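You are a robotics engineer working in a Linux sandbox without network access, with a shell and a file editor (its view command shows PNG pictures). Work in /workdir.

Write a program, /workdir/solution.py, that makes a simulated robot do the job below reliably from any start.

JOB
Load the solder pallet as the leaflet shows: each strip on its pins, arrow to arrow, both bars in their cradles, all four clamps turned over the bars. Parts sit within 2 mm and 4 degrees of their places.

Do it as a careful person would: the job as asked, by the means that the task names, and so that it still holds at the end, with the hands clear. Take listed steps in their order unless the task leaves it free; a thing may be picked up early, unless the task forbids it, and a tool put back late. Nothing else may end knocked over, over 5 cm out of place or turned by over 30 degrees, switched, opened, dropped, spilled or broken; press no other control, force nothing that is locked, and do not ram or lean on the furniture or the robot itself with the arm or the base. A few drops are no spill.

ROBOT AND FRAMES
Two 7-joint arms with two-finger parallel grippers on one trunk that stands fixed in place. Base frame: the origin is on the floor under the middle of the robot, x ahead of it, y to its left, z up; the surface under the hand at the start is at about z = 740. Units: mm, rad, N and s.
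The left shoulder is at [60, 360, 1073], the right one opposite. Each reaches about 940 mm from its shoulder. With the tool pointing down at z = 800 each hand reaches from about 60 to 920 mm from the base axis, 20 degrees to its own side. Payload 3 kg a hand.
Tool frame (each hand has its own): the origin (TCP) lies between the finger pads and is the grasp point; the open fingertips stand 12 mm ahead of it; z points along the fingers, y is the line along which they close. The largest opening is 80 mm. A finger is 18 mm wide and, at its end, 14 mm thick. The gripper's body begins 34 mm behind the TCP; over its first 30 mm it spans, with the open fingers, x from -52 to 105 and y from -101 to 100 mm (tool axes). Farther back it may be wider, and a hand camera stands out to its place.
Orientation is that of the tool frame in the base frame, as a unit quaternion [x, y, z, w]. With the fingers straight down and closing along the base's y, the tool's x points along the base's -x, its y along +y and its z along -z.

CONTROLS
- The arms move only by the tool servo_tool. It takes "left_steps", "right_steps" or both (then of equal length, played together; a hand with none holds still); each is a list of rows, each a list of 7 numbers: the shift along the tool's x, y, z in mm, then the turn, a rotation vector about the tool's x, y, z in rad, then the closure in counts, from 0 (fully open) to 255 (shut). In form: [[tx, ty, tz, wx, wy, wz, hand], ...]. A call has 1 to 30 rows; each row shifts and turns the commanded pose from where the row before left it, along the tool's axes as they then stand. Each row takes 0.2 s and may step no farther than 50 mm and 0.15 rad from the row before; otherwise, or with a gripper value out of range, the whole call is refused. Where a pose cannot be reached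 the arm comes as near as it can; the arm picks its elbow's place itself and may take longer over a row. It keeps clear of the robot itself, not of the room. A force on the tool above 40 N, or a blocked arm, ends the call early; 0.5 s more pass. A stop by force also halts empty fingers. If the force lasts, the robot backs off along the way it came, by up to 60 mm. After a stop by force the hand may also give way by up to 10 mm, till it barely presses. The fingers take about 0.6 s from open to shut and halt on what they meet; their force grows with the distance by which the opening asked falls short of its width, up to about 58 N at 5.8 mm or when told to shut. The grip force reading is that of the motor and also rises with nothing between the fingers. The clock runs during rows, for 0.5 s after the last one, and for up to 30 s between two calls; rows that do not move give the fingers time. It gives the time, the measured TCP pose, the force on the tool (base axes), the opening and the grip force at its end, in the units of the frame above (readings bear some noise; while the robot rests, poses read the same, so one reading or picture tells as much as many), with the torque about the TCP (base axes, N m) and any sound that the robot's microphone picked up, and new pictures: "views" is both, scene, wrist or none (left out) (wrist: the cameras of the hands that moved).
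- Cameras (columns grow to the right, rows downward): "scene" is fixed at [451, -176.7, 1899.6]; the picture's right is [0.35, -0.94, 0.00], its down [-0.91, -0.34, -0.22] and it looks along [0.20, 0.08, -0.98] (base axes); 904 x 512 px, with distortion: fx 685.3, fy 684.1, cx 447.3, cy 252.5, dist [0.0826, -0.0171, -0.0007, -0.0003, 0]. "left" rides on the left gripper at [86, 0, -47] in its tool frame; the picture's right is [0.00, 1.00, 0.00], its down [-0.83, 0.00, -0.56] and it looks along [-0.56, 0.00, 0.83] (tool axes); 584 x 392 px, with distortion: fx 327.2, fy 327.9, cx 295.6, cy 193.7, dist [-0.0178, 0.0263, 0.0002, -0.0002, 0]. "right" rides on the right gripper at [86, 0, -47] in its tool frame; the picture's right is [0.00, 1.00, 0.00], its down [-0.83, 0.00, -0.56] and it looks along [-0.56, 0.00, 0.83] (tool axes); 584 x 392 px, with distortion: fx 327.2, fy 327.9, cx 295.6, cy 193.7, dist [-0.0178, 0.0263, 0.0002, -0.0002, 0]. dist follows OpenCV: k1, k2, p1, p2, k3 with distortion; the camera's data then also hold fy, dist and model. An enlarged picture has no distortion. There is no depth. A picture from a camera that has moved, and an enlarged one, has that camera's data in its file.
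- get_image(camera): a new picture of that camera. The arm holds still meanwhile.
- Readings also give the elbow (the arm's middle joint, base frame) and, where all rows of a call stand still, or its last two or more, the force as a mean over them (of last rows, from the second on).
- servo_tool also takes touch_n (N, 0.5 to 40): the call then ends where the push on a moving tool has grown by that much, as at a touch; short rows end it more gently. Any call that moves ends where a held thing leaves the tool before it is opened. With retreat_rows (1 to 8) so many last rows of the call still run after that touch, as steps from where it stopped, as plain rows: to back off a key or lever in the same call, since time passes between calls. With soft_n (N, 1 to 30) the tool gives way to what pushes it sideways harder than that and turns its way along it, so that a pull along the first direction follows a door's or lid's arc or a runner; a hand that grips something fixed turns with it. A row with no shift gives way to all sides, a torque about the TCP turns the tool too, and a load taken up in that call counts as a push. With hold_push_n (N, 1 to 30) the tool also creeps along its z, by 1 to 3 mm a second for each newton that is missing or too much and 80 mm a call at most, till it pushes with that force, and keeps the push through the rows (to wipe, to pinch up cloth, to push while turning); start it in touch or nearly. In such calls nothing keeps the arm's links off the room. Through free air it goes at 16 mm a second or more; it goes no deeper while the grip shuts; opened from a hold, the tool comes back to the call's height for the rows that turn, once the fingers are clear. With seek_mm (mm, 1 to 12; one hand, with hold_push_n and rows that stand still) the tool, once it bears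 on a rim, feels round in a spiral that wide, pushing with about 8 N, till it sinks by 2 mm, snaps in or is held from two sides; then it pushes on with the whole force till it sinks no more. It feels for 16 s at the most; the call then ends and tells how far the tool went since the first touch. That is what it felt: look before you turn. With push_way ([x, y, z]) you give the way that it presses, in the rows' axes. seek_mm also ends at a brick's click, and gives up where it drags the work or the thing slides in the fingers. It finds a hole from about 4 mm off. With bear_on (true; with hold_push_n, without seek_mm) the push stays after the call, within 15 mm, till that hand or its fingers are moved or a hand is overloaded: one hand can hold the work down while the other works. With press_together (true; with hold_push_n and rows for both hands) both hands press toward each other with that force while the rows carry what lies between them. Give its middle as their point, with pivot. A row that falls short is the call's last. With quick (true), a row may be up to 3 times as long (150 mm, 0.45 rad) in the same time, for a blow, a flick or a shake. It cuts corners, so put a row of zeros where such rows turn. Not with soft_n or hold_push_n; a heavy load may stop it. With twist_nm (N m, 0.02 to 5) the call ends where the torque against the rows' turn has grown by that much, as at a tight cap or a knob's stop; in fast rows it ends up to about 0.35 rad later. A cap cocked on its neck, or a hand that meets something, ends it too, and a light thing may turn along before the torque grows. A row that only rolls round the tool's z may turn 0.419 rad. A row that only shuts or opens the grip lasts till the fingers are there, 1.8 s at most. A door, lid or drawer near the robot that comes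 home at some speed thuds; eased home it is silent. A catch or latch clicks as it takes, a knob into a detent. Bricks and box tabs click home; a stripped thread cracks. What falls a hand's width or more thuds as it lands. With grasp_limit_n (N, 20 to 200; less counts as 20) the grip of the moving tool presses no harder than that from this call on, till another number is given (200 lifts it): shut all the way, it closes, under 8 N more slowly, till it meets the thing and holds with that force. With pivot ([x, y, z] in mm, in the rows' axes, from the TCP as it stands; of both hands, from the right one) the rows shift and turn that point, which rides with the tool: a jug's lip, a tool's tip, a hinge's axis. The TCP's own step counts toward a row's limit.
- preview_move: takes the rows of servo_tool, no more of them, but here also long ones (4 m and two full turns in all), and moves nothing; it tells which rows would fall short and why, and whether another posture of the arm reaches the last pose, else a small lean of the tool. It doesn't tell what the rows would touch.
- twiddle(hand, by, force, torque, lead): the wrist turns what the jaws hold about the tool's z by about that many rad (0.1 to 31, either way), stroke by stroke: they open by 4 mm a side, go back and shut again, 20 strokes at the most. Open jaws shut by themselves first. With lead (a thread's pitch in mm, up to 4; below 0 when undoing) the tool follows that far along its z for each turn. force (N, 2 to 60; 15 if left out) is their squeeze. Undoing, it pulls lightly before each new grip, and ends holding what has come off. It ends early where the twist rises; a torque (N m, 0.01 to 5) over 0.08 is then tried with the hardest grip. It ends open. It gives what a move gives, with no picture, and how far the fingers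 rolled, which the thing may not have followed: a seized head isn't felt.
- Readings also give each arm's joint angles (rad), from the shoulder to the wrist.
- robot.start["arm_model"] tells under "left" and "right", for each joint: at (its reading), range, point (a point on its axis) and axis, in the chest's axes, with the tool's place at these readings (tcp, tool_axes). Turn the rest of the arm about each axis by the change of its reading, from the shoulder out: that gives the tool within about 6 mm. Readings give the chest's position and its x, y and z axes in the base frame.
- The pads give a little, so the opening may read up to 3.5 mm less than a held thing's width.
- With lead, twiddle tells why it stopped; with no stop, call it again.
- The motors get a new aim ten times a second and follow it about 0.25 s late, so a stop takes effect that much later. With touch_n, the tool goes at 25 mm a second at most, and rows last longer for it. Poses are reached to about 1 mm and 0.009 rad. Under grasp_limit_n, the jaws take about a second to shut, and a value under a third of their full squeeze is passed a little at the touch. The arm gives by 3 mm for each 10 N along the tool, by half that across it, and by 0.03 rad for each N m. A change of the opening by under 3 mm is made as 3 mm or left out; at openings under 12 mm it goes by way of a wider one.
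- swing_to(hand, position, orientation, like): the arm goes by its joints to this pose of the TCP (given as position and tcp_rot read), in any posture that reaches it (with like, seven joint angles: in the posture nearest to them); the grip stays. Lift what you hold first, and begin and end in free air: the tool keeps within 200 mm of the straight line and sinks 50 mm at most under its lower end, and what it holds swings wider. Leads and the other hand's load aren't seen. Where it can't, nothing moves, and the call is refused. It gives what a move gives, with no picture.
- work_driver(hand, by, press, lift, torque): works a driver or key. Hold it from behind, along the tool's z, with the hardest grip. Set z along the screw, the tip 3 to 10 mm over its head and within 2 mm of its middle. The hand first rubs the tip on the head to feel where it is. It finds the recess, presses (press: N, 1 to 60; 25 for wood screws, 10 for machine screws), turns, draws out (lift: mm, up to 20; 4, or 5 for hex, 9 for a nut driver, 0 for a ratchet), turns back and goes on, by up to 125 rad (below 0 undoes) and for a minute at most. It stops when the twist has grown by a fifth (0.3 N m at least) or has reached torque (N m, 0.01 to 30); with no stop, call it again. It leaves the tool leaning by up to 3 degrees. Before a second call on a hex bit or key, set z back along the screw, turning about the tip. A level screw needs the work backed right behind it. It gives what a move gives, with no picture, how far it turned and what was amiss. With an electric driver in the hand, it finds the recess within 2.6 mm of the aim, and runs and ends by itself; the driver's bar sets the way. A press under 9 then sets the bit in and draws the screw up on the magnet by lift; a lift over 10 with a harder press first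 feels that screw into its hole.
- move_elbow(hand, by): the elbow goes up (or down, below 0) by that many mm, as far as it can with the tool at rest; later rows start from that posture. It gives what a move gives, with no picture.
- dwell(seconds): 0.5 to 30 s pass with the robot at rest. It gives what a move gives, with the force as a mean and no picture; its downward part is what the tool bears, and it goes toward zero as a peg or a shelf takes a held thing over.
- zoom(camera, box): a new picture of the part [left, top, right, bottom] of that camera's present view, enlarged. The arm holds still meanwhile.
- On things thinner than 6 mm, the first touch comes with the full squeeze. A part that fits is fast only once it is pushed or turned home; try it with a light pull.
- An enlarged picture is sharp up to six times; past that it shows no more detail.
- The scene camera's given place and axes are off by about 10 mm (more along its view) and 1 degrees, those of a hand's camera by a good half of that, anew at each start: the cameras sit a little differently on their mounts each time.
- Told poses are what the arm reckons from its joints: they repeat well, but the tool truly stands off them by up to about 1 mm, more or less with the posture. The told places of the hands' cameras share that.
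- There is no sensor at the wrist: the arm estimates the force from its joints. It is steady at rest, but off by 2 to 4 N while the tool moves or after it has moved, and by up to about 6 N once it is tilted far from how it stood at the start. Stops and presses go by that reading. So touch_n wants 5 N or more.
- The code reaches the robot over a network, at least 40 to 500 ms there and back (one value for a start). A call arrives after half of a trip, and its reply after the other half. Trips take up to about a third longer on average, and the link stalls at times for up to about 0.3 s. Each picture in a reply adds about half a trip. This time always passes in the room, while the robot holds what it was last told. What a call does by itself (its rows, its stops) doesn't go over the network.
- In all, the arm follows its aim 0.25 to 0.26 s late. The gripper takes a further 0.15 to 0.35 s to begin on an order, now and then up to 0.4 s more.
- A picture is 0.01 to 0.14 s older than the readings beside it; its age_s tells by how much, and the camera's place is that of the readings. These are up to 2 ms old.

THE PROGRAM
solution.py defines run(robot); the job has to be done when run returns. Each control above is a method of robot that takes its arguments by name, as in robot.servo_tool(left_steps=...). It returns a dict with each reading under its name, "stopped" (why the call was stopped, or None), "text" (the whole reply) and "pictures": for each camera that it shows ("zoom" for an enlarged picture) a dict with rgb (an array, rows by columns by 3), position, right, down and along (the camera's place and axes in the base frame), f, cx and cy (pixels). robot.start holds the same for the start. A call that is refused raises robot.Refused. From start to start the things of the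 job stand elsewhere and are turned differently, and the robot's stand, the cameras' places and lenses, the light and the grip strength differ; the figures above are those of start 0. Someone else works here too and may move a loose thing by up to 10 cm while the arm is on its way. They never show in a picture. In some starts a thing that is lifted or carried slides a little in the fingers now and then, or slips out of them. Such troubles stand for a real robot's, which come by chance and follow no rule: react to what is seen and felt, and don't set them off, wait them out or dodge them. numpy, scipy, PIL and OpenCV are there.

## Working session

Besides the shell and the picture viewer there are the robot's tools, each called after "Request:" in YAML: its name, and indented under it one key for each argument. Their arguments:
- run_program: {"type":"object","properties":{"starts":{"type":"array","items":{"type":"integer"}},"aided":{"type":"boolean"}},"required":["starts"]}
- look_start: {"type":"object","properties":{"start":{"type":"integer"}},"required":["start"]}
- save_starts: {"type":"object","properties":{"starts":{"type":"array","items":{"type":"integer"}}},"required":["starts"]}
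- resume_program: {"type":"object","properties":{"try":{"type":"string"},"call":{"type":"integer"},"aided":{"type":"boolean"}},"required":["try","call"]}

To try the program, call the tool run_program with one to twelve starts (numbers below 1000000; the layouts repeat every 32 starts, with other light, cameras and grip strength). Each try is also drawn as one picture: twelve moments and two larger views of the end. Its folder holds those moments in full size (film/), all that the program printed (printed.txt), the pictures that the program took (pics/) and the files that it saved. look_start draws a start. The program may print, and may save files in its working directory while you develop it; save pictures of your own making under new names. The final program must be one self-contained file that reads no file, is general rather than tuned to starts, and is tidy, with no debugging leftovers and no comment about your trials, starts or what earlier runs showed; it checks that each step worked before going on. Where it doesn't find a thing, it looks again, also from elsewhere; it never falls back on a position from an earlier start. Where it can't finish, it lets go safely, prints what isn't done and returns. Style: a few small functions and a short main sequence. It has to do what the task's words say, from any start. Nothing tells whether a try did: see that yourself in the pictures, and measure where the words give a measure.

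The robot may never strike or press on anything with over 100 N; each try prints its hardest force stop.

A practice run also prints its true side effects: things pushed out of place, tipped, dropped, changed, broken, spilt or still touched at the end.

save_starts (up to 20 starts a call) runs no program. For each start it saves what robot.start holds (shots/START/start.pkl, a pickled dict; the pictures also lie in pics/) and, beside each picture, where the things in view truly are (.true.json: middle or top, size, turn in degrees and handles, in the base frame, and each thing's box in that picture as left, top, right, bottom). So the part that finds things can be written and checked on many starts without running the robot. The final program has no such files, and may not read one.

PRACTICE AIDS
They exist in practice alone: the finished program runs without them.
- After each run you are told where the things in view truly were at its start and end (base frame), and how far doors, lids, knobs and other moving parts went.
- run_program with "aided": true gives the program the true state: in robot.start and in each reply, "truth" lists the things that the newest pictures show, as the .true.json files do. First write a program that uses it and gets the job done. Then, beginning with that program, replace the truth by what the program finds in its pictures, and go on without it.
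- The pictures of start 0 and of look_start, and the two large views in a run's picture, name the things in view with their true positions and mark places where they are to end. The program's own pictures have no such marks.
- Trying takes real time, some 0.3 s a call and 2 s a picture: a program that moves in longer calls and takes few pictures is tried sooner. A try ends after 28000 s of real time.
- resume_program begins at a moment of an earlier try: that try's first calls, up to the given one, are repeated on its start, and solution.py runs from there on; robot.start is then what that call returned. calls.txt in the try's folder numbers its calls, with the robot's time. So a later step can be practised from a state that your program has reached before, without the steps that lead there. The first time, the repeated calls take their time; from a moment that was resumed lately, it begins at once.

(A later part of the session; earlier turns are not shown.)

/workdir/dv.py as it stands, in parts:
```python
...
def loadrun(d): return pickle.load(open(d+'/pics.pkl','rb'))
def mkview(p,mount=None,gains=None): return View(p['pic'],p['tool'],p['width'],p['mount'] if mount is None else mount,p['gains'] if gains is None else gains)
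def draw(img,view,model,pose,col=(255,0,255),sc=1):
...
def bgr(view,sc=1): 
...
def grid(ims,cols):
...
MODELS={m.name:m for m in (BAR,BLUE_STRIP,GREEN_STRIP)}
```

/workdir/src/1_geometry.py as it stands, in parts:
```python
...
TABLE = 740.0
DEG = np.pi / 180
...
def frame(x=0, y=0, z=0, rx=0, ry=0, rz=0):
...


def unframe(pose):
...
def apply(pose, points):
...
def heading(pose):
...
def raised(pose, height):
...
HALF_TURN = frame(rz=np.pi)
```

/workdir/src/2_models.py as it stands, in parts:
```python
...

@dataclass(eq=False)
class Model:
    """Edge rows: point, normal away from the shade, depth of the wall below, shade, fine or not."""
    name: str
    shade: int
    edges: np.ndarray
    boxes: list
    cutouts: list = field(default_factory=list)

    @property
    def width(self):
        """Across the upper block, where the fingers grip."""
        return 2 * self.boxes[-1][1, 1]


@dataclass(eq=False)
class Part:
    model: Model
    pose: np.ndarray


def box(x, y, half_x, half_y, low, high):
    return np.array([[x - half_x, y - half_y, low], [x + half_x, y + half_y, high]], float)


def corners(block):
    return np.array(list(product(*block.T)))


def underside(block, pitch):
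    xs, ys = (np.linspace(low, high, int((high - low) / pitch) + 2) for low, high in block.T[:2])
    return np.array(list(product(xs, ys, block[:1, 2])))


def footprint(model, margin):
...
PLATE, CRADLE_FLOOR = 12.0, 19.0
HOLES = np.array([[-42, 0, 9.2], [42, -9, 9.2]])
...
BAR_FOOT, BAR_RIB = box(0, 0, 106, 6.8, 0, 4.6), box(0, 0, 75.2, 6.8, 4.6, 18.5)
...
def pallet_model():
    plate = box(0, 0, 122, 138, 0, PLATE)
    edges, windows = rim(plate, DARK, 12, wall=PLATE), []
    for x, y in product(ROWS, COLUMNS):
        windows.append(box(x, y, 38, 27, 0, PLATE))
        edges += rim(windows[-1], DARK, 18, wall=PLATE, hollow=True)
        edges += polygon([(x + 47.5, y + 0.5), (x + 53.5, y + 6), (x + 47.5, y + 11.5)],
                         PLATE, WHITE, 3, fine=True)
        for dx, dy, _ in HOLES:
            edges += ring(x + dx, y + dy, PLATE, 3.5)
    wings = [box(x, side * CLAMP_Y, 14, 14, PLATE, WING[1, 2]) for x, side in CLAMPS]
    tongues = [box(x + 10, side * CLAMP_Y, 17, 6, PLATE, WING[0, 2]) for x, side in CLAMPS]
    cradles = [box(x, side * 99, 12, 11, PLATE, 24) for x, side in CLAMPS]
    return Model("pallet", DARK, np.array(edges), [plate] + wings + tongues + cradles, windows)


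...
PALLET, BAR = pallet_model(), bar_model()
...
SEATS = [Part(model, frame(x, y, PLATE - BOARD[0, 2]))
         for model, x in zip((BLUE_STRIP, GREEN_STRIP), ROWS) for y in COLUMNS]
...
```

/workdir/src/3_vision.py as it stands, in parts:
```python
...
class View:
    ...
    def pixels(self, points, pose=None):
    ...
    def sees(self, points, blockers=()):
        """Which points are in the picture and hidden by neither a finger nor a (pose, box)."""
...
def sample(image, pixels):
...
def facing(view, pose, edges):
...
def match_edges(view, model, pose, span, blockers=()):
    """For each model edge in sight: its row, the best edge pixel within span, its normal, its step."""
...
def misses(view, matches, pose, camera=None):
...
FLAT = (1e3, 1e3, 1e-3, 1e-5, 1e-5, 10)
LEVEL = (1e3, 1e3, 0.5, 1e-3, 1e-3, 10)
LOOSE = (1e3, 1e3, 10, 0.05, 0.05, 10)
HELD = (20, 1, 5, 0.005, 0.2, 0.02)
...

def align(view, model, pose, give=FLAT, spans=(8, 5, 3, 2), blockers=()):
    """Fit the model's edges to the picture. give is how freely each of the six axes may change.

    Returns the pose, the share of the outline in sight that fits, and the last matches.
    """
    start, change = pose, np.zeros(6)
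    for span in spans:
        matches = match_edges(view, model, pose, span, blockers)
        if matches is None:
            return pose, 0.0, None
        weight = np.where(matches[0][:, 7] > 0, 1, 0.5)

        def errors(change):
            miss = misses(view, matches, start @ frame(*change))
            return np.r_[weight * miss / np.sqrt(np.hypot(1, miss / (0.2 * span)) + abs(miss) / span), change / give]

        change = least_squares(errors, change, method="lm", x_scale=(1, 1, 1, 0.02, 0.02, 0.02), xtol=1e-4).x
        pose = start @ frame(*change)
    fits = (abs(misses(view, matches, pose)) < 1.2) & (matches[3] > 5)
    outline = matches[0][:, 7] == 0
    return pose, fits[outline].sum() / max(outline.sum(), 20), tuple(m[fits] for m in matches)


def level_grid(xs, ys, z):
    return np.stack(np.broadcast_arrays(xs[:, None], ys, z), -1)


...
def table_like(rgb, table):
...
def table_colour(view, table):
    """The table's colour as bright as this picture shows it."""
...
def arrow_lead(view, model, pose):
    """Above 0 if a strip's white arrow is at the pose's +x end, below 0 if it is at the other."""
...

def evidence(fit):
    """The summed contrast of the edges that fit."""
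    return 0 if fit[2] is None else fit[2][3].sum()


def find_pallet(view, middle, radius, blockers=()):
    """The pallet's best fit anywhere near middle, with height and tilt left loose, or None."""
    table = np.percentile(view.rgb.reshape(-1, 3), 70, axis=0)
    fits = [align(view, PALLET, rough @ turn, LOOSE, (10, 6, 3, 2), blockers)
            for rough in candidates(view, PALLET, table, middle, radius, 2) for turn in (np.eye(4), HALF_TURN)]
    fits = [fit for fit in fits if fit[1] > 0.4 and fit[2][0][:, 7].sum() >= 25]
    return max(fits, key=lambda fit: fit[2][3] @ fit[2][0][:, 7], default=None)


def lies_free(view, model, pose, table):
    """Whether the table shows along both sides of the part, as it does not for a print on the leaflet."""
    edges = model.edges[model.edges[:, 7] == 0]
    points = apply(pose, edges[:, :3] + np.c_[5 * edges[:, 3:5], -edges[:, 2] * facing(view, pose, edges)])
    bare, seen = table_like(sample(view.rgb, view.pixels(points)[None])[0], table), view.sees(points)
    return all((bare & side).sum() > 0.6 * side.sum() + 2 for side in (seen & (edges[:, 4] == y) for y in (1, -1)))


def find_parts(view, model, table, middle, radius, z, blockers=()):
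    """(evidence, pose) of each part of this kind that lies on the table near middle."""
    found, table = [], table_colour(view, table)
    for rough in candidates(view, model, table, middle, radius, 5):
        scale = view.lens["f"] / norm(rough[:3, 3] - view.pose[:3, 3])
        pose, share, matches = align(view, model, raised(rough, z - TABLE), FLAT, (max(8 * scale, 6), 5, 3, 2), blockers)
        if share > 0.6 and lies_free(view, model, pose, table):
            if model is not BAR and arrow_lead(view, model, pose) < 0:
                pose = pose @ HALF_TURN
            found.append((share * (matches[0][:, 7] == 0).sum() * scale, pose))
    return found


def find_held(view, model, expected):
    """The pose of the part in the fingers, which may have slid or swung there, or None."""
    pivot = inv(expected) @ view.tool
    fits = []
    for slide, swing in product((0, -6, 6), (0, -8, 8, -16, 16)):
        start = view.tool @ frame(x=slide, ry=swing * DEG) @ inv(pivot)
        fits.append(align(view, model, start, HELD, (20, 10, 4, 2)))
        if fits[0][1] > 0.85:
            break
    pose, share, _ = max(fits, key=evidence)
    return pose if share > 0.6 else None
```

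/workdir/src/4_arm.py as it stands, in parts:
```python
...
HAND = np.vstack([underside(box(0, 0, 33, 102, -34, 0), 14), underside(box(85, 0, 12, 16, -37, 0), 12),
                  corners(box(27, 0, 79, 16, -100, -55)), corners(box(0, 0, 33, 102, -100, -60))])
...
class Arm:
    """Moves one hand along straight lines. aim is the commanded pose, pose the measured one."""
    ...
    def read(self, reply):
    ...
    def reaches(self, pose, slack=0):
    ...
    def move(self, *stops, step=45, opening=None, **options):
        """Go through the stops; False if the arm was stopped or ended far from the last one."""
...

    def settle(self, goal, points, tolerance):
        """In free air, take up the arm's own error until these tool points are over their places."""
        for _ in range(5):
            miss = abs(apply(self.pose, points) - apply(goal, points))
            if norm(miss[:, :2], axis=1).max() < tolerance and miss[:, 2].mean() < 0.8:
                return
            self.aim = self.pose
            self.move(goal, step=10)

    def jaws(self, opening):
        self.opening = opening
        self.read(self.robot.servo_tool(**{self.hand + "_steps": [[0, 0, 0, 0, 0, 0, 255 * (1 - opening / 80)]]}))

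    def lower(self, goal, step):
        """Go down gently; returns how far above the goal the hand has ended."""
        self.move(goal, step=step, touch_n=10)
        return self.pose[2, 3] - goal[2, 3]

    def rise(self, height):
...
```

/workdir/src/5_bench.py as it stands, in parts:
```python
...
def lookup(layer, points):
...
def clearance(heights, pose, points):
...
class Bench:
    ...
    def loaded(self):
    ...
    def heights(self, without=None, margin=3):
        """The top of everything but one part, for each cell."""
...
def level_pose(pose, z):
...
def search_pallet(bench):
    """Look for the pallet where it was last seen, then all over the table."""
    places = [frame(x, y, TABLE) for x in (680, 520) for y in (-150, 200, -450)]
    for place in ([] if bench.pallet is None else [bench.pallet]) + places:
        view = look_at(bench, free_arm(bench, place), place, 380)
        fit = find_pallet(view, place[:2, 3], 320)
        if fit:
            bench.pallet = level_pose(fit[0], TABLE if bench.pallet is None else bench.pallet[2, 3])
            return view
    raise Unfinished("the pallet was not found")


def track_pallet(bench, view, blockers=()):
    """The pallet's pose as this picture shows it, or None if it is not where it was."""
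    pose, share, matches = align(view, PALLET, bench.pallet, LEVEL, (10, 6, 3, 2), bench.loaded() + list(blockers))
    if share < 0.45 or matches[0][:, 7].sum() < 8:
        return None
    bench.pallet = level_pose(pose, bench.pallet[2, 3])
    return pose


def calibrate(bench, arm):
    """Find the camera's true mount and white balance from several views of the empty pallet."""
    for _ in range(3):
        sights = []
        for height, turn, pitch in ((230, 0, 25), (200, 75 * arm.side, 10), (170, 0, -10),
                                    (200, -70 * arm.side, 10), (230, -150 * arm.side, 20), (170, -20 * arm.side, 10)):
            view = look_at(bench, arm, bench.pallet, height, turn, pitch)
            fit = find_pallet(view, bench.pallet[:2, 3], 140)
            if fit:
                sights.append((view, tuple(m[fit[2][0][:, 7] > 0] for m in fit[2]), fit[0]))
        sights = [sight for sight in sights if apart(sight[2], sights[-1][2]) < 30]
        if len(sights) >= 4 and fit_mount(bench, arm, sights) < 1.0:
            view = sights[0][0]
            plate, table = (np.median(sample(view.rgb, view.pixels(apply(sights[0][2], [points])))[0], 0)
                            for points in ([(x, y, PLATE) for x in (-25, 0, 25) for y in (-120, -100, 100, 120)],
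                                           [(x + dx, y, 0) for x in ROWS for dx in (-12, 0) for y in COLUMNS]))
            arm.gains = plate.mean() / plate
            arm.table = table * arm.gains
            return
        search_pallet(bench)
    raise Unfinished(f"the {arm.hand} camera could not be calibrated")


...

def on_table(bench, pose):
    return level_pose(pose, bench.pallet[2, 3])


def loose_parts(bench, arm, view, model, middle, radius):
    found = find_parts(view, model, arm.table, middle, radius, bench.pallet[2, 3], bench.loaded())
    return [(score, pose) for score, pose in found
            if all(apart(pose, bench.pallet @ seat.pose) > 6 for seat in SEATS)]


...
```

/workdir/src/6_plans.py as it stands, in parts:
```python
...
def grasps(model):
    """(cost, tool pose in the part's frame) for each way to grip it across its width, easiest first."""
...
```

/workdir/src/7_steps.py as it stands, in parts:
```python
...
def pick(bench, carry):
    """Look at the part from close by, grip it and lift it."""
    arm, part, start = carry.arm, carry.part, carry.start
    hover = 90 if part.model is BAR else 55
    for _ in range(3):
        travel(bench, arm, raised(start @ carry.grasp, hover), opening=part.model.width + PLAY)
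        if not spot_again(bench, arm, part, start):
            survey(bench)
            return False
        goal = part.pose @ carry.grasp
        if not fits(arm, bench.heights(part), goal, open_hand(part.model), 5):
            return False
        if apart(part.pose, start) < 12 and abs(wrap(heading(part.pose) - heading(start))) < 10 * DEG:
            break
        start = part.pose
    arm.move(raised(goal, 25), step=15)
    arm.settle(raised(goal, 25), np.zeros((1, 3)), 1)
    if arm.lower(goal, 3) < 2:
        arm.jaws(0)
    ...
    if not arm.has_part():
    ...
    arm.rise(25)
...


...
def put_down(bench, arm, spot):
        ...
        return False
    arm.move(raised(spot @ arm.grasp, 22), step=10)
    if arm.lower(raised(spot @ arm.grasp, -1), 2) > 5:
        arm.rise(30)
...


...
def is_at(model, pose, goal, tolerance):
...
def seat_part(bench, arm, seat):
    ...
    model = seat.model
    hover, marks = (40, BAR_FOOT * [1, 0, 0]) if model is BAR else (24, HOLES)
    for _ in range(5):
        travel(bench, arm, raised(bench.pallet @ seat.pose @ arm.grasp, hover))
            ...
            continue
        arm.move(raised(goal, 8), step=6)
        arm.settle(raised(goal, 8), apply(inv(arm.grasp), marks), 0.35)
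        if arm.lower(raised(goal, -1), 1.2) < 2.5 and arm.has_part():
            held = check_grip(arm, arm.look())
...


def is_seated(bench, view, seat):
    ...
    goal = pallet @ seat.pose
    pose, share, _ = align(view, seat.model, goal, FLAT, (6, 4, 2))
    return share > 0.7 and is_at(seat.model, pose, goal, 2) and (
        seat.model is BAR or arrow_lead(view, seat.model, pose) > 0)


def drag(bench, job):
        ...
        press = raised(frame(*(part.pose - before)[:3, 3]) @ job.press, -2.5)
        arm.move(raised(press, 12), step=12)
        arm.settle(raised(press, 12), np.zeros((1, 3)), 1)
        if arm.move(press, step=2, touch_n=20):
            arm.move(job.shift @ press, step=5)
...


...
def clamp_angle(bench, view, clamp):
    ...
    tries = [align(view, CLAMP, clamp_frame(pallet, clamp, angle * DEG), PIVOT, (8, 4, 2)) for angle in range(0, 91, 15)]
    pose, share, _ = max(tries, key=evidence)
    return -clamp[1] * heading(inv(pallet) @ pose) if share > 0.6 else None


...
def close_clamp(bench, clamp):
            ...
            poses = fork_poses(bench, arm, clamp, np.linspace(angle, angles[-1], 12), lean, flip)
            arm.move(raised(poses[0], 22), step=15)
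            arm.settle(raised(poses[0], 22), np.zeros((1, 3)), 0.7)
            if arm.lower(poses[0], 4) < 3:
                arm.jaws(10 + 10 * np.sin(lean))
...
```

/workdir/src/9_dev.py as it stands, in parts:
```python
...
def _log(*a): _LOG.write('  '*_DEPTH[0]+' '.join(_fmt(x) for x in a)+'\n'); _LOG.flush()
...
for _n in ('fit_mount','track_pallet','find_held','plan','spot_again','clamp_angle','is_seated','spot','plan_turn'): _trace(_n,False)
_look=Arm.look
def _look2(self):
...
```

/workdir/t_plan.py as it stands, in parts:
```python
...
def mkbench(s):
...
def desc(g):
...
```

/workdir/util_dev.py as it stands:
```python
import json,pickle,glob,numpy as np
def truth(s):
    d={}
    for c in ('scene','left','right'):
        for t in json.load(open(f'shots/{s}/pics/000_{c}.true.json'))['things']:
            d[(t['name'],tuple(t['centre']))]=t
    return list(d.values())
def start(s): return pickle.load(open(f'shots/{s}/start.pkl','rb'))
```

```bash
cd /workdir && python3 - <<'EOF'
p='src/3_vision.py'; s=open(p).read()
old=s[s.index('def align('):s.index('def level_grid')]
s=s.replace(old,'''@dataclass
class Fit:
    """A fitted pose, the shares of the outline and of the fine marks in sight that agree with it,
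    the summed contrast of the agreeing edges, and the matches of the agreeing marks."""
    pose: np.ndarray
    outline: float = 0
    detail: float = 0
    evidence: float = 0
    marks: tuple = ((),)


def align(view, model, pose, give=FLAT, spans=(8, 5, 3, 2), blockers=()):
    """Fit the model's edges to the picture. give is how freely each of the six axes may change."""
    start, change = pose, np.zeros(6)
    for span in spans:
        matches = match_edges(view, model, pose, span, blockers)
        if matches is None:
            return Fit(pose)
        fine = matches[0][:, 7] > 0

        def errors(change):
            miss = misses(view, matches, start @ frame(*change))
            damping = np.sqrt(np.hypot(1, miss / (0.2 * span)) + abs(miss) / span) * (2 - fine)
            return np.r_[miss / damping, change / give]

        change = least_squares(errors, change, method="lm", x_scale=(1, 1, 1, 0.02, 0.02, 0.02), xtol=1e-4).x
        pose = start @ frame(*change)
    scale = view.lens["f"] / norm(apply(pose, matches[0][:, :3]) - view.pose[:3, 3], axis=1)
    agree = (abs(misses(view, matches, pose)) < np.clip(0.4 * scale, 1.2, 1.8)) & (matches[3] > 5)
    shares = [agree[kind].sum() / max(kind.sum(), 20) for kind in (~fine, fine)]
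    return Fit(pose, *shares, matches[3][agree].sum(), tuple(m[agree & fine] for m in matches))


''')
old=s[s.index('def evidence('):]
s=s.replace(old,'''def find_pallet(view, middle, radius, blockers=()):
    """The pallet's best fit anywhere near middle, with height and tilt left loose, or None."""
    table = np.percentile(view.rgb.reshape(-1, 3), 70, axis=0)
    fits = [align(view, PALLET, rough @ turn, LOOSE, (10, 6, 3, 2), blockers)
            for rough in candidates(view, PALLET, table, middle, radius, 2) for turn in (np.eye(4), HALF_TURN)]
    fits = [fit for fit in fits if fit.outline > 0.4 and len(fit.marks[0]) >= 25]
    return max(fits, key=lambda fit: fit.marks[3].sum(), default=None)


def lies_free(view, model, pose, table):
    """Whether the table shows along both sides of the part, as it does not for a print on the leaflet."""
    edges = model.edges[model.edges[:, 7] == 0]
    points = apply(pose, edges[:, :3] + np.c_[5 * edges[:, 3:5], -edges[:, 2] * facing(view, pose, edges)])
    bare, seen = table_like(sample(view.rgb, view.pixels(points)[None])[0], table), view.sees(points)
    return all((bare & side).sum() > 0.6 * side.sum() + 2 for side in (seen & (edges[:, 4] == y) for y in (1, -1)))


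def find_parts(view, model, table, middle, radius, z, blockers=()):
    """(merit, pose) of each part of this kind that lies on the table near middle."""
    found, table = [], table_colour(view, table)
    for rough in candidates(view, model, table, middle, radius, 5):
        scale = view.lens["f"] / norm(rough[:3, 3] - view.pose[:3, 3])
        fit = align(view, model, raised(rough, z - TABLE), FLAT, (max(8 * scale, 6), 5, 3, 2), blockers)
        if fit.outline > 0.6 and lies_free(view, model, fit.pose, table):
            backwards = model is not BAR and arrow_lead(view, model, fit.pose) < 0
            in_sight = view.sees(apply(fit.pose, model.edges[:, :3])).mean()
            found.append((fit.outline * in_sight * scale, fit.pose @ HALF_TURN if backwards else fit.pose))
    return found


def find_held(view, model, expected):
    """The pose of the part in the fingers, which may have slid or swung there, or None."""
    pivot = inv(expected) @ view.tool
    fits = []
    for slide, swing in product((0, -6, 6), (0, -8, 8, -16, 16)):
        start = view.tool @ frame(x=slide, ry=swing * DEG) @ inv(pivot)
        fits.append(align(view, model, start, HELD, (20, 10, 4, 2)))
        if fits[0].outline > 0.85:
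            break
    best = max(fits, key=lambda fit: fit.evidence)
    return best.pose if best.outline > 0.6 else None
''')
open(p,'w').write(s)

p='src/2_models.py'; s=open(p).read()
s=s.replace("[(x + 47.5, y + 0.5), (x + 53.5, y + 6), (x + 47.5, y + 11.5)]","[(x + 47.7, y + 0.7), (x + 53.5, y + 6), (x + 47.7, y + 11.3)]")
s=s.replace("plate = box(0, 0, 122, 138, 0, PLATE)","plate = box(0, 0, 121.8, 137.7, 0, PLATE)")
s=s.replace("windows.append(box(x, y, 38, 27, 0, PLATE))","windows.append(box(x, y, 38.1, 27.1, 0, PLATE))")
open(p,'w').write(s)

p='src/5_bench.py'; s=open(p).read()
s=s.replace("level_pose(fit[0], TABLE","level_pose(fit.pose, TABLE")
old=s[s.index('    pose, share, matches = align(view, PALLET'):s.index('def calibrate')]
s=s.replace(old,'''    fit = align(view, PALLET, bench.pallet, LEVEL, (10, 6, 3, 2), bench.loaded() + list(blockers))
    if fit.detail < 0.5 or fit.detail + fit.outline < 0.9:
        return None
    bench.pallet = level_pose(fit.pose, bench.pallet[2, 3])
    return fit.pose


''')
s=s.replace("sights.append((view, tuple(m[fit[2][0][:, 7] > 0] for m in fit[2]), fit[0]))","sights.append((view, fit.marks, fit.pose))")
old=s[s.index('def on_table'):s.index('def loose_parts')]
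s=s.replace(old,'')
open(p,'w').write(s)

p='src/4_arm.py'; s=open(p).read()
old=s[s.index('    def settle'):s.index('    def jaws')]
s=s.replace(old,'''    def approach(self, goal, *heights):
        """Sink in stages to just over the goal, taking up the arm's own error at each."""
        for height in heights:
            self.aim = self.pose
            self.move(raised(goal, height), step=10)

''')
s=s.replace('''        """Go down gently; returns how far above the goal the hand has ended."""
        self.move(goal, step=step, touch_n=10)
''','''        """Go down gently; returns how far above the goal the hand has ended."""
        self.aim = self.pose
        self.move(raised(goal, self.pose[2, 3] - goal[2, 3] - step), goal, step=step, touch_n=10)
''')
open(p,'w').write(s)

p='src/7_steps.py'; s=open(p).read()
s=s.replace('''    arm.move(raised(goal, 25), step=15)
    arm.settle(raised(goal, 25), np.zeros((1, 3)), 1)
''','''    arm.approach(goal, 22)
''')
s=s.replace("    arm.move(raised(spot @ arm.grasp, 22), step=10)\n","")
s=s.replace("    hover, marks = (40, BAR_FOOT * [1, 0, 0]) if model is BAR else (24, HOLES)\n","    hover = 40 if model is BAR else 24\n")
s=s.replace('''        arm.move(raised(goal, 8), step=6)
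        arm.settle(raised(goal, 8), apply(inv(arm.grasp), marks), 0.35)
''','''        arm.approach(goal, 18, 13, 8.5)
''')
s=s.replace('''    pose, share, _ = align(view, seat.model, goal, FLAT, (6, 4, 2))
    return share > 0.7 and is_at(seat.model, pose, goal, 2) and (
        seat.model is BAR or arrow_lead(view, seat.model, pose) > 0)''','''    fit = align(view, seat.model, goal, FLAT, (6, 4, 2))
    return fit.outline > 0.7 and is_at(seat.model, fit.pose, goal, 2) and (
        seat.model is BAR or arrow_lead(view, seat.model, fit.pose) > 0)''')
s=s.replace('''        arm.move(raised(press, 12), step=12)
        arm.settle(raised(press, 12), np.zeros((1, 3)), 1)
''','''        arm.approach(press, 25, 12)
''')
s=s.replace('''    pose, share, _ = max(tries, key=evidence)
    return -clamp[1] * heading(inv(pallet) @ pose) if share > 0.6 else None''','''    fit = max(tries, key=lambda fit: fit.evidence)
    return -clamp[1] * heading(inv(pallet) @ fit.pose) if fit.outline > 0.6 else None''')
s=s.replace('''            arm.move(raised(poses[0], 22), step=15)
            arm.settle(raised(poses[0], 22), np.zeros((1, 3)), 0.7)
''','''            arm.approach(poses[0], 22)
''')
open(p,'w').write(s)

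p='src/9_dev.py'; s=open(p).read()
s=s.replace("_look=Arm.look","""_app=Arm.approach
def _app2(self,goal,*hs):
    for h in hs:
        _app(self,goal,h); e=unframe(inv(raised(goal,h))@self.pose); _log('err',np.r_[e[:3],np.degrees(e[3:])])
Arm.approach=_app2
_al=align
def align(view,model,*a,**k):
    f=_al(view,model,*a,**k)
    c=_tb.extract_stack()[-2].name
    if c in ('track_pallet','is_seated','find_held','clamp_angle') and (c!='find_held' or f.outline>0.5): _log('fit',model,f.pose,float(f.outline),float(f.detail),len(f.marks[0]),int(f.evidence))
    return f
_look=Arm.look""")
open(p,'w').write(s)
EOF
./build.sh
```

```text
1174 solution.py
```

Request:
run_program:
  starts: [2]

```text
start 2: the program ran to its end; ended at 327 s after 170 calls; force stops 0; side effects: none; picture: runs/010_start2/film.png
truly, at the start (base frame, mm): green socket strip middle [556.0, 30.0, 748.0], turned -100.0 degrees; green socket strip middle [723.0, -461.0, 748.0], turned 155.0 degrees; green socket strip middle [703.0, 33.0, 748.0], turned 30.0 degrees; blue socket strip middle [515.0, -373.0, 748.0], turned 122.0 degrees; blue socket strip middle [527.0, 128.0, 748.0], turned -19.0 degrees; blue socket strip middle [580.0, -502.0, 748.0], turned 57.0 degrees; hold-down bar middle [740.0, 242.0, 749.0], turned -174.0 degrees; hold-down bar middle [756.0, -585.0, 749.0], turned -165.0 degrees; front right turn clamp middle [608.0, -289.0, 774.0], turned to 0.0 degrees (shut 0.0, open 90.0); front left turn clamp middle [608.0, -51.0, 774.0], turned to 0.0 degrees (shut 0.0, open 90.0); black solder pallet middle [665.0, -170.0, 752.0], turned -90.0 degrees; back right turn clamp middle [728.0, -289.0, 774.0], turned to 0.0 degrees (shut 0.0, open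 90.0); back left turn clamp middle [728.0, -51.0, 774.0], turned to 0.0 degrees (shut 0.0, open 90.0); leaflet middle [942.0, -94.0, 873.0], turned -86.0 degrees
truly, at the end (base frame, mm): green socket strip middle [604.0, -112.0, 751.0], turned -90.0 degrees; green socket strip middle [605.0, -228.0, 751.0], turned -90.0 degrees; green socket strip middle [605.0, -169.0, 751.0], turned -90.0 degrees; blue socket strip middle [725.0, -169.0, 751.0], turned -90.0 degrees; blue socket strip middle [725.0, -111.0, 751.0], turned -90.0 degrees; blue socket strip middle [725.0, -228.0, 751.0], turned -90.0 degrees; hold-down bar middle [723.0, -184.0, 782.0], turned -91.0 degrees; hold-down bar middle [756.0, -585.0, 749.0], turned -165.0 degrees; front right turn clamp middle [608.0, -289.0, 774.0], turned to 0.0 degrees (shut 0.0, open 90.0)
truly, parts that move: front right turn clamp turns from 0 (shut) to 90 (open) degrees: 0 at the start, 0 to 0 on the way, 0 at the end; front left turn clamp turns from 0 (shut) to 90 (open) degrees: 0 at the start, 0 to 0 on the way, 0 at the end; back right turn clamp turns from 0 (shut) to 90 (open) degrees: 0 at the start, 0 to 0 on the way, 0 at the end; back left turn clamp turns from 0 (shut) to 90 (open) degrees: 0 at the start, 0 to 0 on the way, 0 at the end
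Not done: no room was found to put the bar down
```

```bash
cd /workdir && sed -n '/^>load/,$p' runs/010_start2/log.txt | grep -v '^ *\.' | grep 'err\|fit\|seated' | cut -c1-130 | head -70; tail -45 runs/010_start2/log.txt | cut -c1-200
```

```text
    err [-1.38, 0.5, -0.25, 0.21, 0.29, -0.02]
      fit blue strip [725.9 -112.3 764.5 h0.2 t0.3] 1.00 1.00 67 4471
      fit pallet [665.3 -170.0 739.3 h0.1 t0.0] 0.66 0.99 79 7098
    err [-1.11, 0.62, -0.07, 0.42, 0.24, 0.1]
    err [0.69, -0.28, 0.13, -0.39, -0.22, 0.1]
    err [-0.01, -0.58, -0.37, 0.19, 0.13, -0.36]
      fit blue strip [725.9 -111.7 742.0 h0.1 t0.2] 0.90 1.00 69 6191
      fit pallet [665.2 -170.6 739.5 h0.1 t0.0] 0.87 1.00 84 9031
    fit blue strip [725.2 -112.1 742.3 h0.1 t0.0] 1.00 1.00 80 7362
  <is_seated True 0.0s
    err [-0.46, -0.26, -0.45, 0.14, -0.08, 0.01]
      fit blue strip [725.1 -169.6 766.3 h-0.1 t0.2] 1.00 1.00 71 4895
      fit pallet [665.4 -170.2 739.6 h0.2 t0.0] 0.73 0.97 64 7596
    err [-0.1, 0.5, 0.21, -0.02, -0.22, -0.34]
    err [0.41, -0.7, -0.09, 0.21, 0.35, 0.23]
    err [-0.2, 0.6, -0.19, 0.1, -0.22, -0.34]
      fit blue strip [725.2 -169.8 742.3 h0.1 t0.5] 0.88 1.00 71 4871
      fit pallet [665.4 -170.2 739.7 h0.1 t0.0] 0.75 0.99 84 9661
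    fit blue strip [725.6 -169.8 742.4 h0.1 t0.0] 1.00 1.00 80 6760
  <is_seated True 0.0s
    err [0.14, -0.37, -0.35, -0.08, 0.14, 0.18]
      fit blue strip [725.8 -227.7 767.2 h0.2 t0.6] 1.00 1.00 64 4651
      fit pallet [665.3 -170.0 739.7 h0.1 t0.0] 0.50 1.00 50 4886
    err [-0.22, 0.27, -0.26, -0.06, -0.07, 0.02]
    err [0.28, 0.27, 0.44, -0.06, -0.07, 0.02]
    err [0.28, 0.17, -0.26, -0.06, -0.07, 0.02]
      fit blue strip [725.7 -228.4 742.2 h0.2 t0.2] 0.90 0.99 68 6675
      fit pallet [665.1 -170.2 739.4 h0.1 t0.0] 0.67 1.00 56 7321
    fit blue strip [725.6 -228.4 742.2 h0.2 t0.0] 1.00 1.00 80 8065
  <is_seated True 0.0s
    err [0.11, -0.56, 0.75, -0.09, 0.24, -0.16]
      fit green strip [605.3 -111.9 766.8 h0.0 t0.3] 0.90 0.99 69 4032
      fit pallet [665.3 -169.8 739.8 h0.3 t0.0] 0.37 0.97 61 4309
    err [-0.59, 0.1, 0.1, -0.23, -0.01, 0.25]
    err [0.51, -0.4, 0.51, 0.0, -0.01, -0.09]
    err [-0.38, 0.09, -0.7, 0.0, -0.01, -0.09]
      fit green strip [605.1 -112.2 742.2 h0.3 t0.1] 0.90 0.99 70 4050
      fit pallet [665.2 -170.0 739.6 h0.2 t0.0] 0.50 0.88 58 5781
    fit green strip [604.7 -112.2 742.4 h0.3 t0.0] 1.00 1.00 80 7086
  <is_seated True 0.1s
    err [-0.14, -0.19, -0.05, 0.35, -0.07, 0.08]
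      fit green strip [606.3 -170.0 765.8 h0.7 t0.1] 0.91 1.00 72 5108
      fit pallet [664.6 -169.7 739.5 h0.3 t0.0] 0.37 0.87 46 3423
    err [-0.21, -0.41, -0.24, 0.07, -0.02, 0.03]
    err [-0.22, 0.59, 0.16, 0.07, -0.02, 0.03]
    err [0.49, -0.71, 0.26, 0.07, -0.02, 0.03]
      fit green strip [605.3 -169.6 742.8 h0.2 t0.4] 0.91 1.00 68 4658
      fit pallet [665.0 -170.0 739.4 h0.2 t0.0] 0.68 0.98 48 5841
    fit green strip [605.2 -169.9 742.2 h0.2 t0.0] 1.00 1.00 80 7662
  <is_seated True 0.1s
    err [-0.41, -0.35, -0.05, 0.06, -0.1, 0.11]
      fit green strip [607.5 -227.4 765.9 h0.1 t0.2] 0.90 1.00 72 4543
      fit pallet [664.2 -170.3 739.6 h-0.2 t0.0] 0.14 0.76 22 1589
    err [0.27, 0.27, 0.42, -0.02, -0.18, -0.23]
    err [0.17, -0.23, -0.48, -0.02, -0.18, 0.23]
    err [0.27, -0.33, 0.12, 0.21, 0.4, 0.23]
      fit green strip [605.1 -228.0 742.3 h-0.0 t0.3] 0.90 1.00 71 4701
      fit pallet [664.2 -170.2 739.7 h-0.1 t0.0] 0.48 0.88 29 4406
    fit green strip [604.3 -227.9 742.5 h-0.0 t0.0] 1.00 1.00 80 7742
  <is_seated True 0.1s
    err [0.02, 0.13, -0.79, 0.21, -0.11, -0.14]
      fit bar [723.4 -160.9 799.5 h89.4 t4.3] 0.68 0.00 0 827
      fit bar [723.1 -167.8 807.2 h89.4 t3.0] 0.65 0.00 0 846
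      fit bar [724.0 -164.9 797.2 h89.9 t3.6] 0.73 0.00 0 866
      fit bar [723.2 -169.7 816.6 h89.3 t9.4] 0.77 0.00 0 803
      fit bar [723.4 -166.9 799.9 h89.5 t1.3] 0.69 0.00 0 864
      fit bar [723.1 -167.9 807.3 h89.3 t3.1] 0.56 0.00 0 783
      fit bar [723.8 -170.5 797.7 h89.8 t2.9] 0.76 0.00 0 832
      fit bar [723.3 -169.8 816.1 h89.3 t9.2] 0.81 0.00 0 832
      fit bar [724.4 -166.6 795.5 h90.4 t5.5] 0.62 0.00 0 613
    err [0.03, -0.14, 0.06, -0.11, -0.02, 0.13]
    .156 l [724.4 -111.2 791.7 h-90.6 t14.5] w 13.40 F [-0.2, 0.8, -1.1] j [0.5, 1.2, 0.1, 0.9, 0.1, 0.9, -1.1] t 300.40 
    err [-0.05, -0.24, 0.18, -0.11, -0.02, 0.13]
    .157 l [724.8 -110.8 788.7 h-90.7 t14.8] w 13.40 F [-0.7, 0.7, 1.7] j [0.5, 1.2, 0.1, 0.9, 0.1, 0.9, -1.1] t 301.50 
    err [-0.03, 0.16, -1.37, -0.02, -0.28, 0.2]
    .158 l [725.3 -110.5 782.6 h-90.2 t14.5] w 13.40 F [-1.6, 0.4, 0.4] j [0.5, 1.3, 0.1, 0.8, 0.1, 0.9, -1.1] t 304.60 STOP stopped in row 12 (left hand): the force on the tool changed by as much as 
    .159 l [725.4 -111.0 797.6 h-90.2 t14.4] w 13.40 F [0.3, 0.6, -1.5] j [0.5, 1.2, 0.1, 0.9, 0.1, 0.9, -1.1] t 305.80 
    .160 l [724.9 -112.0 818.5 h-90.2 t14.4] w 13.40 F [-0.4, 0.2, -0.8] j [0.5, 1.2, 0.1, 0.9, 0.1, 0.9, -1.1] t 307.70 
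    pic 47
      fit bar [725.7 -164.8 801.6 h90.2 t0.9] 0.71 0.00 0 817
      fit bar [726.0 -170.1 798.3 h90.4 t3.0] 0.70 0.00 0 793
      fit bar [725.7 -176.9 814.9 h89.7 t19.0] 0.54 0.00 0 422
      fit bar [726.0 -173.4 801.0 h90.3 t0.5] 0.78 0.00 0 731
      fit bar [725.4 -166.2 809.3 h90.0 t3.9] 0.85 0.00 0 824
      fit bar [726.0 -165.8 800.3 h90.4 t2.2] 0.67 0.00 0 827
      fit bar [725.4 -171.8 817.6 h90.2 t11.7] 0.69 0.00 0 642
      fit bar [725.5 -176.0 805.2 h89.8 t11.4] 0.56 0.00 0 455
      fit bar [725.9 -163.0 799.8 h91.3 t2.5] 0.65 0.00 0 699
    <find_held [726.0 -165.8 800.3 h90.4 t2.2] 0.6s
      fit pallet [665.2 -170.3 740.1 h0.1 t0.0] 0.48 0.94 47 5777
    <track_pallet [665.2 -170.3 740.1 h0.1 t0.0] 0.0s
    .162 l [724.6 -115.4 792.9 h-90.8 t16.8] w 13.40 F [-1.5, 0.7, -0.7] j [0.5, 1.2, 0.2, 0.9, 0.1, 0.9, -1.1] t 310.00 
    err [0.38, 0.32, 0.21, -0.24, -0.17, 0.22]
    .163 l [723.4 -115.6 788.3 h-90.8 t16.8] w 13.40 F [0.1, 0.3, -0.5] j [0.5, 1.2, 0.2, 0.9, 0.1, 0.9, -1.1] t 311.10 
    err [0.06, -0.88, -0.12, -0.24, -0.17, 0.22]
    .164 l [724.6 -116.1 783.0 h-90.3 t16.5] w 13.40 F [-0.2, 0.0, -0.2] j [0.5, 1.3, 0.1, 0.9, 0.1, 0.9, -1.1] t 312.10 
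    err [-0.17, 0.32, 0.79, 0.26, 0.08, -0.26]
    .165 l [724.5 -116.6 780.5 h-90.7 t16.4] w 13.40 F [-2.5, -2.6, 8.2] j [0.5, 1.3, 0.2, 0.8, 0.1, 0.9, -1.1] t 314.80 
    .166 l [724.2 -114.8 790.2 h-90.8 t16.4] w 13.40 F [-1.1, -0.4, -1.9] j [0.5, 1.2, 0.2, 0.9, 0.1, 0.9, -1.1] t 316.00 
    .167 l [724.5 -115.1 815.5 h-90.9 t16.4] w 13.40 F [-0.5, 1.3, -1.0] j [0.5, 1.2, 0.2, 0.9, 0.1, 0.9, -1.1] t 317.90 
    pic 48
      fit bar [724.8 -165.0 798.8 h90.0 t1.6] 0.64 0.00 0 788
      fit bar [724.9 -166.5 806.6 h90.1 t4.3] 0.77 0.00 0 918
      fit bar [724.9 -177.3 813.6 h89.5 t19.7] 0.52 0.00 0 476
      fit bar [724.5 -181.4 800.5 h90.2 t3.5] 0.89 0.00 0 1047
      fit bar [724.8 -178.1 811.3 h90.3 t10.1] 0.73 0.00 0 689
      fit bar [724.7 -174.1 817.0 h90.2 t14.3] 0.80 0.00 0 721
      fit bar [725.1 -164.8 798.1 h90.1 t1.0] 0.58 0.00 0 955
      fit bar [725.2 -164.5 778.9 h90.6 t17.3] 0.52 0.00 0 791
    <find_held None 0.6s
  <seat_part False 3.3s
  >set_aside  left
.169 r [380.8 -431.8 1048.6 h0.5 t0.4] w 80.00 F [-0.3, -0.4, -0.6] j [-0.1, -0.7, -0.1, 2.8, -0.1, 1.1, -0.2] t 321.50 
.170 l [380.4 430.3 1051.3 h-0.1 t0.1] w 80.00 F [-0.4, -1.0, 0.1] j [-0.0, -0.7, -0.2, 2.8, -0.1, 1.1, -0.1] t 327.20 
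END bar[756.2 -584.1 739.5 h15.2 t0.0] bar[756.1 -584.8 739.5 h15.2 t0.0]
```

```bash
cd /workdir && grep -n 'plan\|survey\|spot_again' runs/010_start2/log.txt | cut -c1-170; cat > t6.py <<'EOF'
from dv import *
R=loadrun(sys.argv[1]); ims=[]
for i in map(int,sys.argv[2:]):
    p=R['pics'][i]; v=mkview(p); im=bgr(v,1.5); cv2.putText(im,'%d %s'%(i,p['tag'][-40:]),(4,14),0,0.5,(0,255,255),1)
    if p['held']: draw(im,v,MODELS[p['held']],p['tool']@inv(p['grasp']),sc=1.5)
    ims.append(im)
cv2.imwrite('pics/t6.png',grid(ims,2))
EOF
python3 t6.py runs/010_start2 43 44 45 48
```

```text
38:>survey 
48:<survey None 3.4s
50:  <plan Carry(right blue strip[527.5 129.1 739.5 h71.6 t0.0] [0.0 0.0 23.1 h0.0 t0.0] c0.0 None) 0.0s
55:    <spot_again True 0.1s
89:  <plan Carry(right blue strip[515.2 -373.9 739.5 h-147.8 t0.0] [0.0 0.0 23.1 h180.0 t0.0] c0.0 None) 0.0s
93:    <spot_again True 0.1s
127:  <plan Carry(right blue strip[578.8 -502.0 739.5 h147.3 t0.0] [0.0 0.0 23.1 h0.0 t0.0] c0.0 None) 0.0s
131:    <spot_again True 0.1s
165:  <plan Carry(right green strip[557.0 29.5 739.5 h-10.1 t0.0] [0.0 0.0 23.1 h0.0 t0.0] c0.0 None) 0.0s
169:    <spot_again True 0.1s
203:  <plan Carry(right green strip[702.0 33.3 739.5 h119.6 t0.0] [0.0 0.0 23.1 h0.0 t0.0] c0.0 None) 0.0s
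207:    <spot_again True 0.1s
241:  <plan Carry(right green strip[721.3 -464.0 739.5 h65.0 t0.0] [0.0 0.0 23.1 h0.0 t0.0] c0.0 None) 0.0s
245:    <spot_again True 0.1s
249:    <spot_again True 0.1s
283:  <plan Carry(right bar[729.6 -591.3 739.5 h15.2 t0.0] [-55.0 0.0 19.4 h0.0 t10.0] c4.5 None) 0.0s
287:    <spot_again True 0.2s
289:  <plan Carry(left bar[740.4 242.4 739.5 h6.5 t0.0] [64.0 -0.0 19.4 h180.0 t10.0] c7.2 None) 0.1s
295:    <spot_again True 0.2s
```

View /workdir/pics/t6.png

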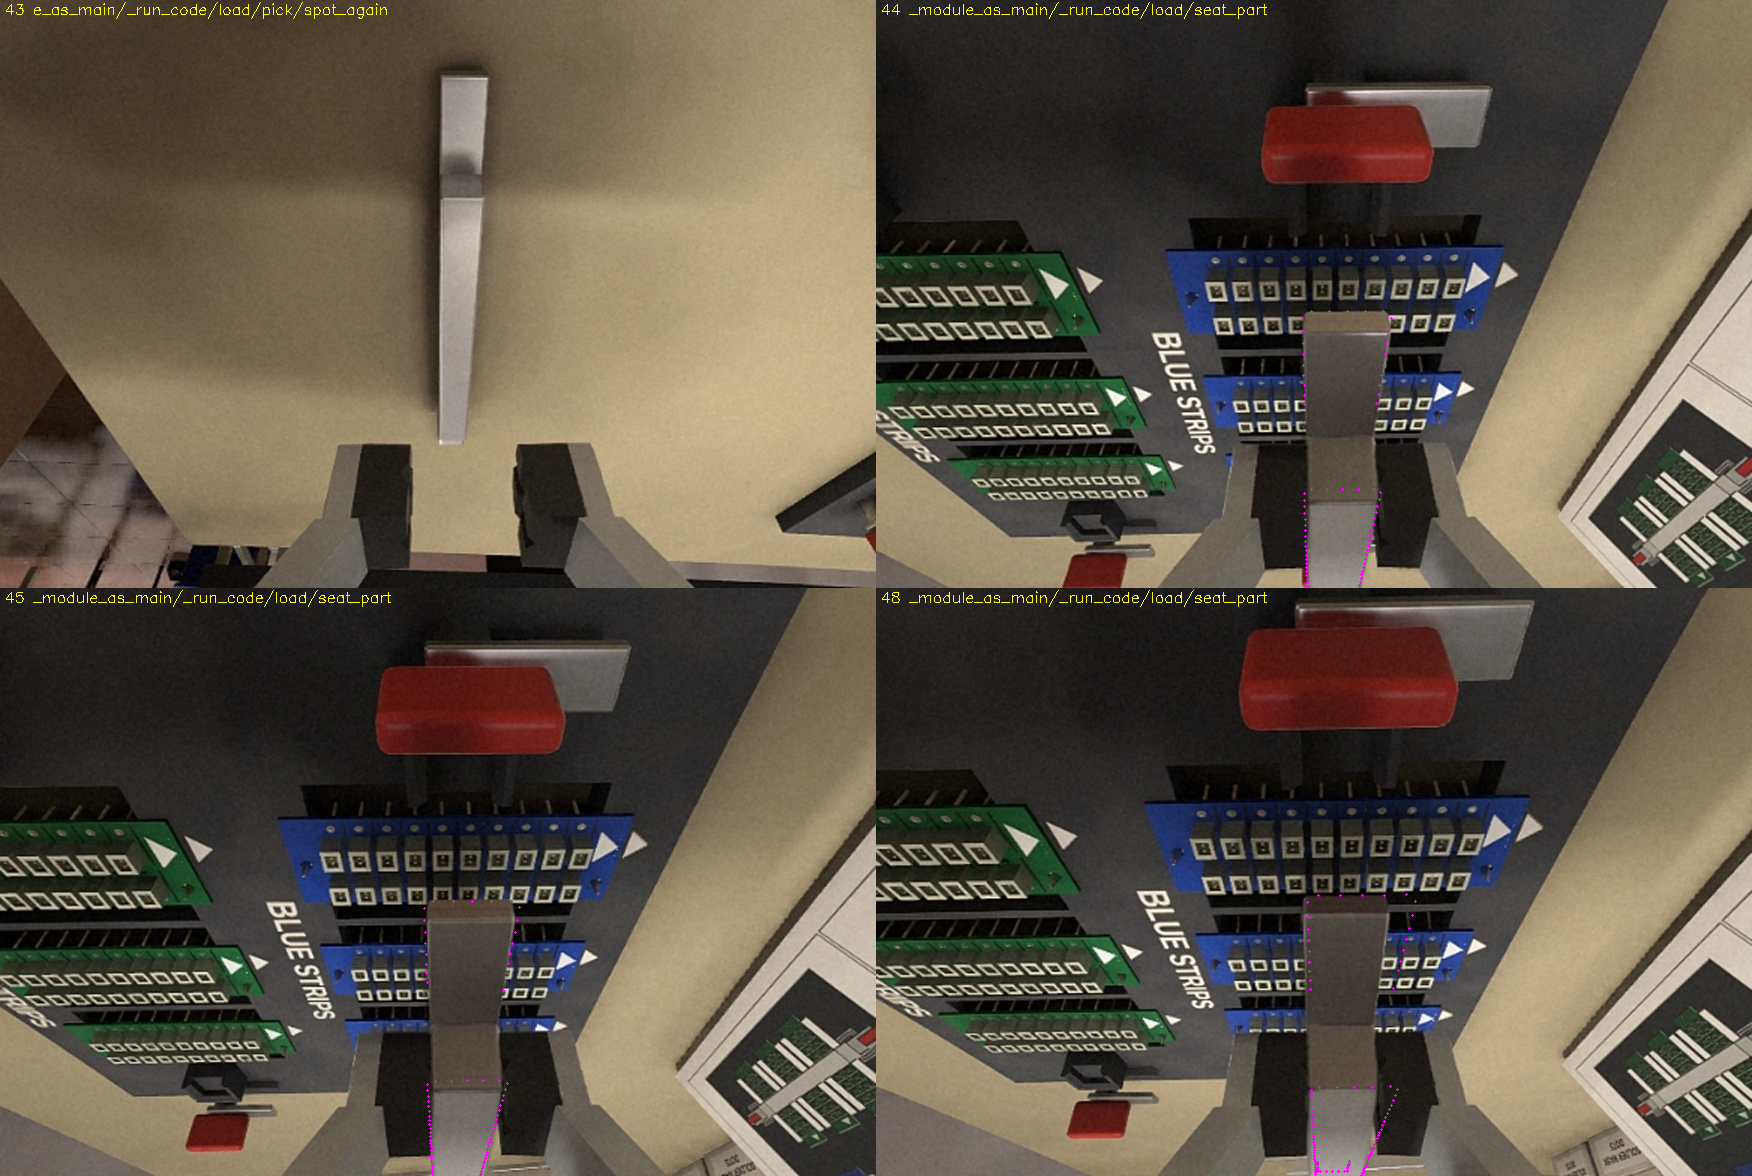

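```bash
cd /workdir && cat > t7.py <<'EOF'
from t_plan import *
Rr=loadrun('runs/010_start2'); b=mkbench(2); b.pallet=Rr['pallet']; true=b.backdrop; b.backdrop=Rr['backdrop']; b.bare=Rr['bare']; b.filled=SEATS[:6]; b.loose=[]
H=b.heights()
for c,g in grasps(BAR)[:14]:
    P=b.pallet@SEATS[6].pose@g; pts=apply(P,HAND); k=(pts[:,2]-lookup(H,pts)).argmin()
    print(round(c,1),desc(g),b.arms[0].reaches(P),clearance(H,P,HAND).round(1),pts[k].round(),clearance(true,P,HAND).round(1))
m=np.dstack([b.bare*200,np.clip(true-740,0,255),np.clip(b.backdrop-740,0,255)]).astype(np.uint8)[::-1,::-1]
cv2.imwrite('pics/t7.png',cv2.resize(m[50:330,120:480],None,fx=3,fy=3,interpolation=0))
EOF
python3 t7.py
```

```text
0.0 f0 s25 p0 True 28.0 [ 741. -276.  814.] 70.5
0.0 f1 s25 p0 False 28.0 [709. -64. 814.] 70.5
1.0 f0 s25 p-5 True 35.7 [ 741. -273.  821.] 68.3
1.0 f1 s25 p-5 False 35.7 [709. -68. 821.] 68.3
1.2 f0 s10 p0 True 28.0 [ 741. -277.  814.] 70.5
1.2 f0 s40 p0 True 28.0 [ 741. -283.  814.] 70.5
1.2 f1 s10 p0 False 28.0 [709. -63. 814.] 70.5
1.2 f1 s40 p0 False 28.0 [709. -57. 814.] 70.5
2.0 f0 s25 p5 True 20.1 [ 741. -295.  806.] 65.7
2.0 f0 s25 p-10 True 44.3 [ 741. -276.  830.] 65.7
2.0 f1 s25 p5 False 20.1 [709. -45. 806.] 65.7
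2.0 f1 s25 p-10 False 44.3 [709. -64. 830.] 65.7
2.2 f0 s10 p-5 True 37.1 [ 741. -274.  823.] 68.3
2.2 f0 s40 p-5 True 35.0 [ 741. -280.  821.] 68.3
```

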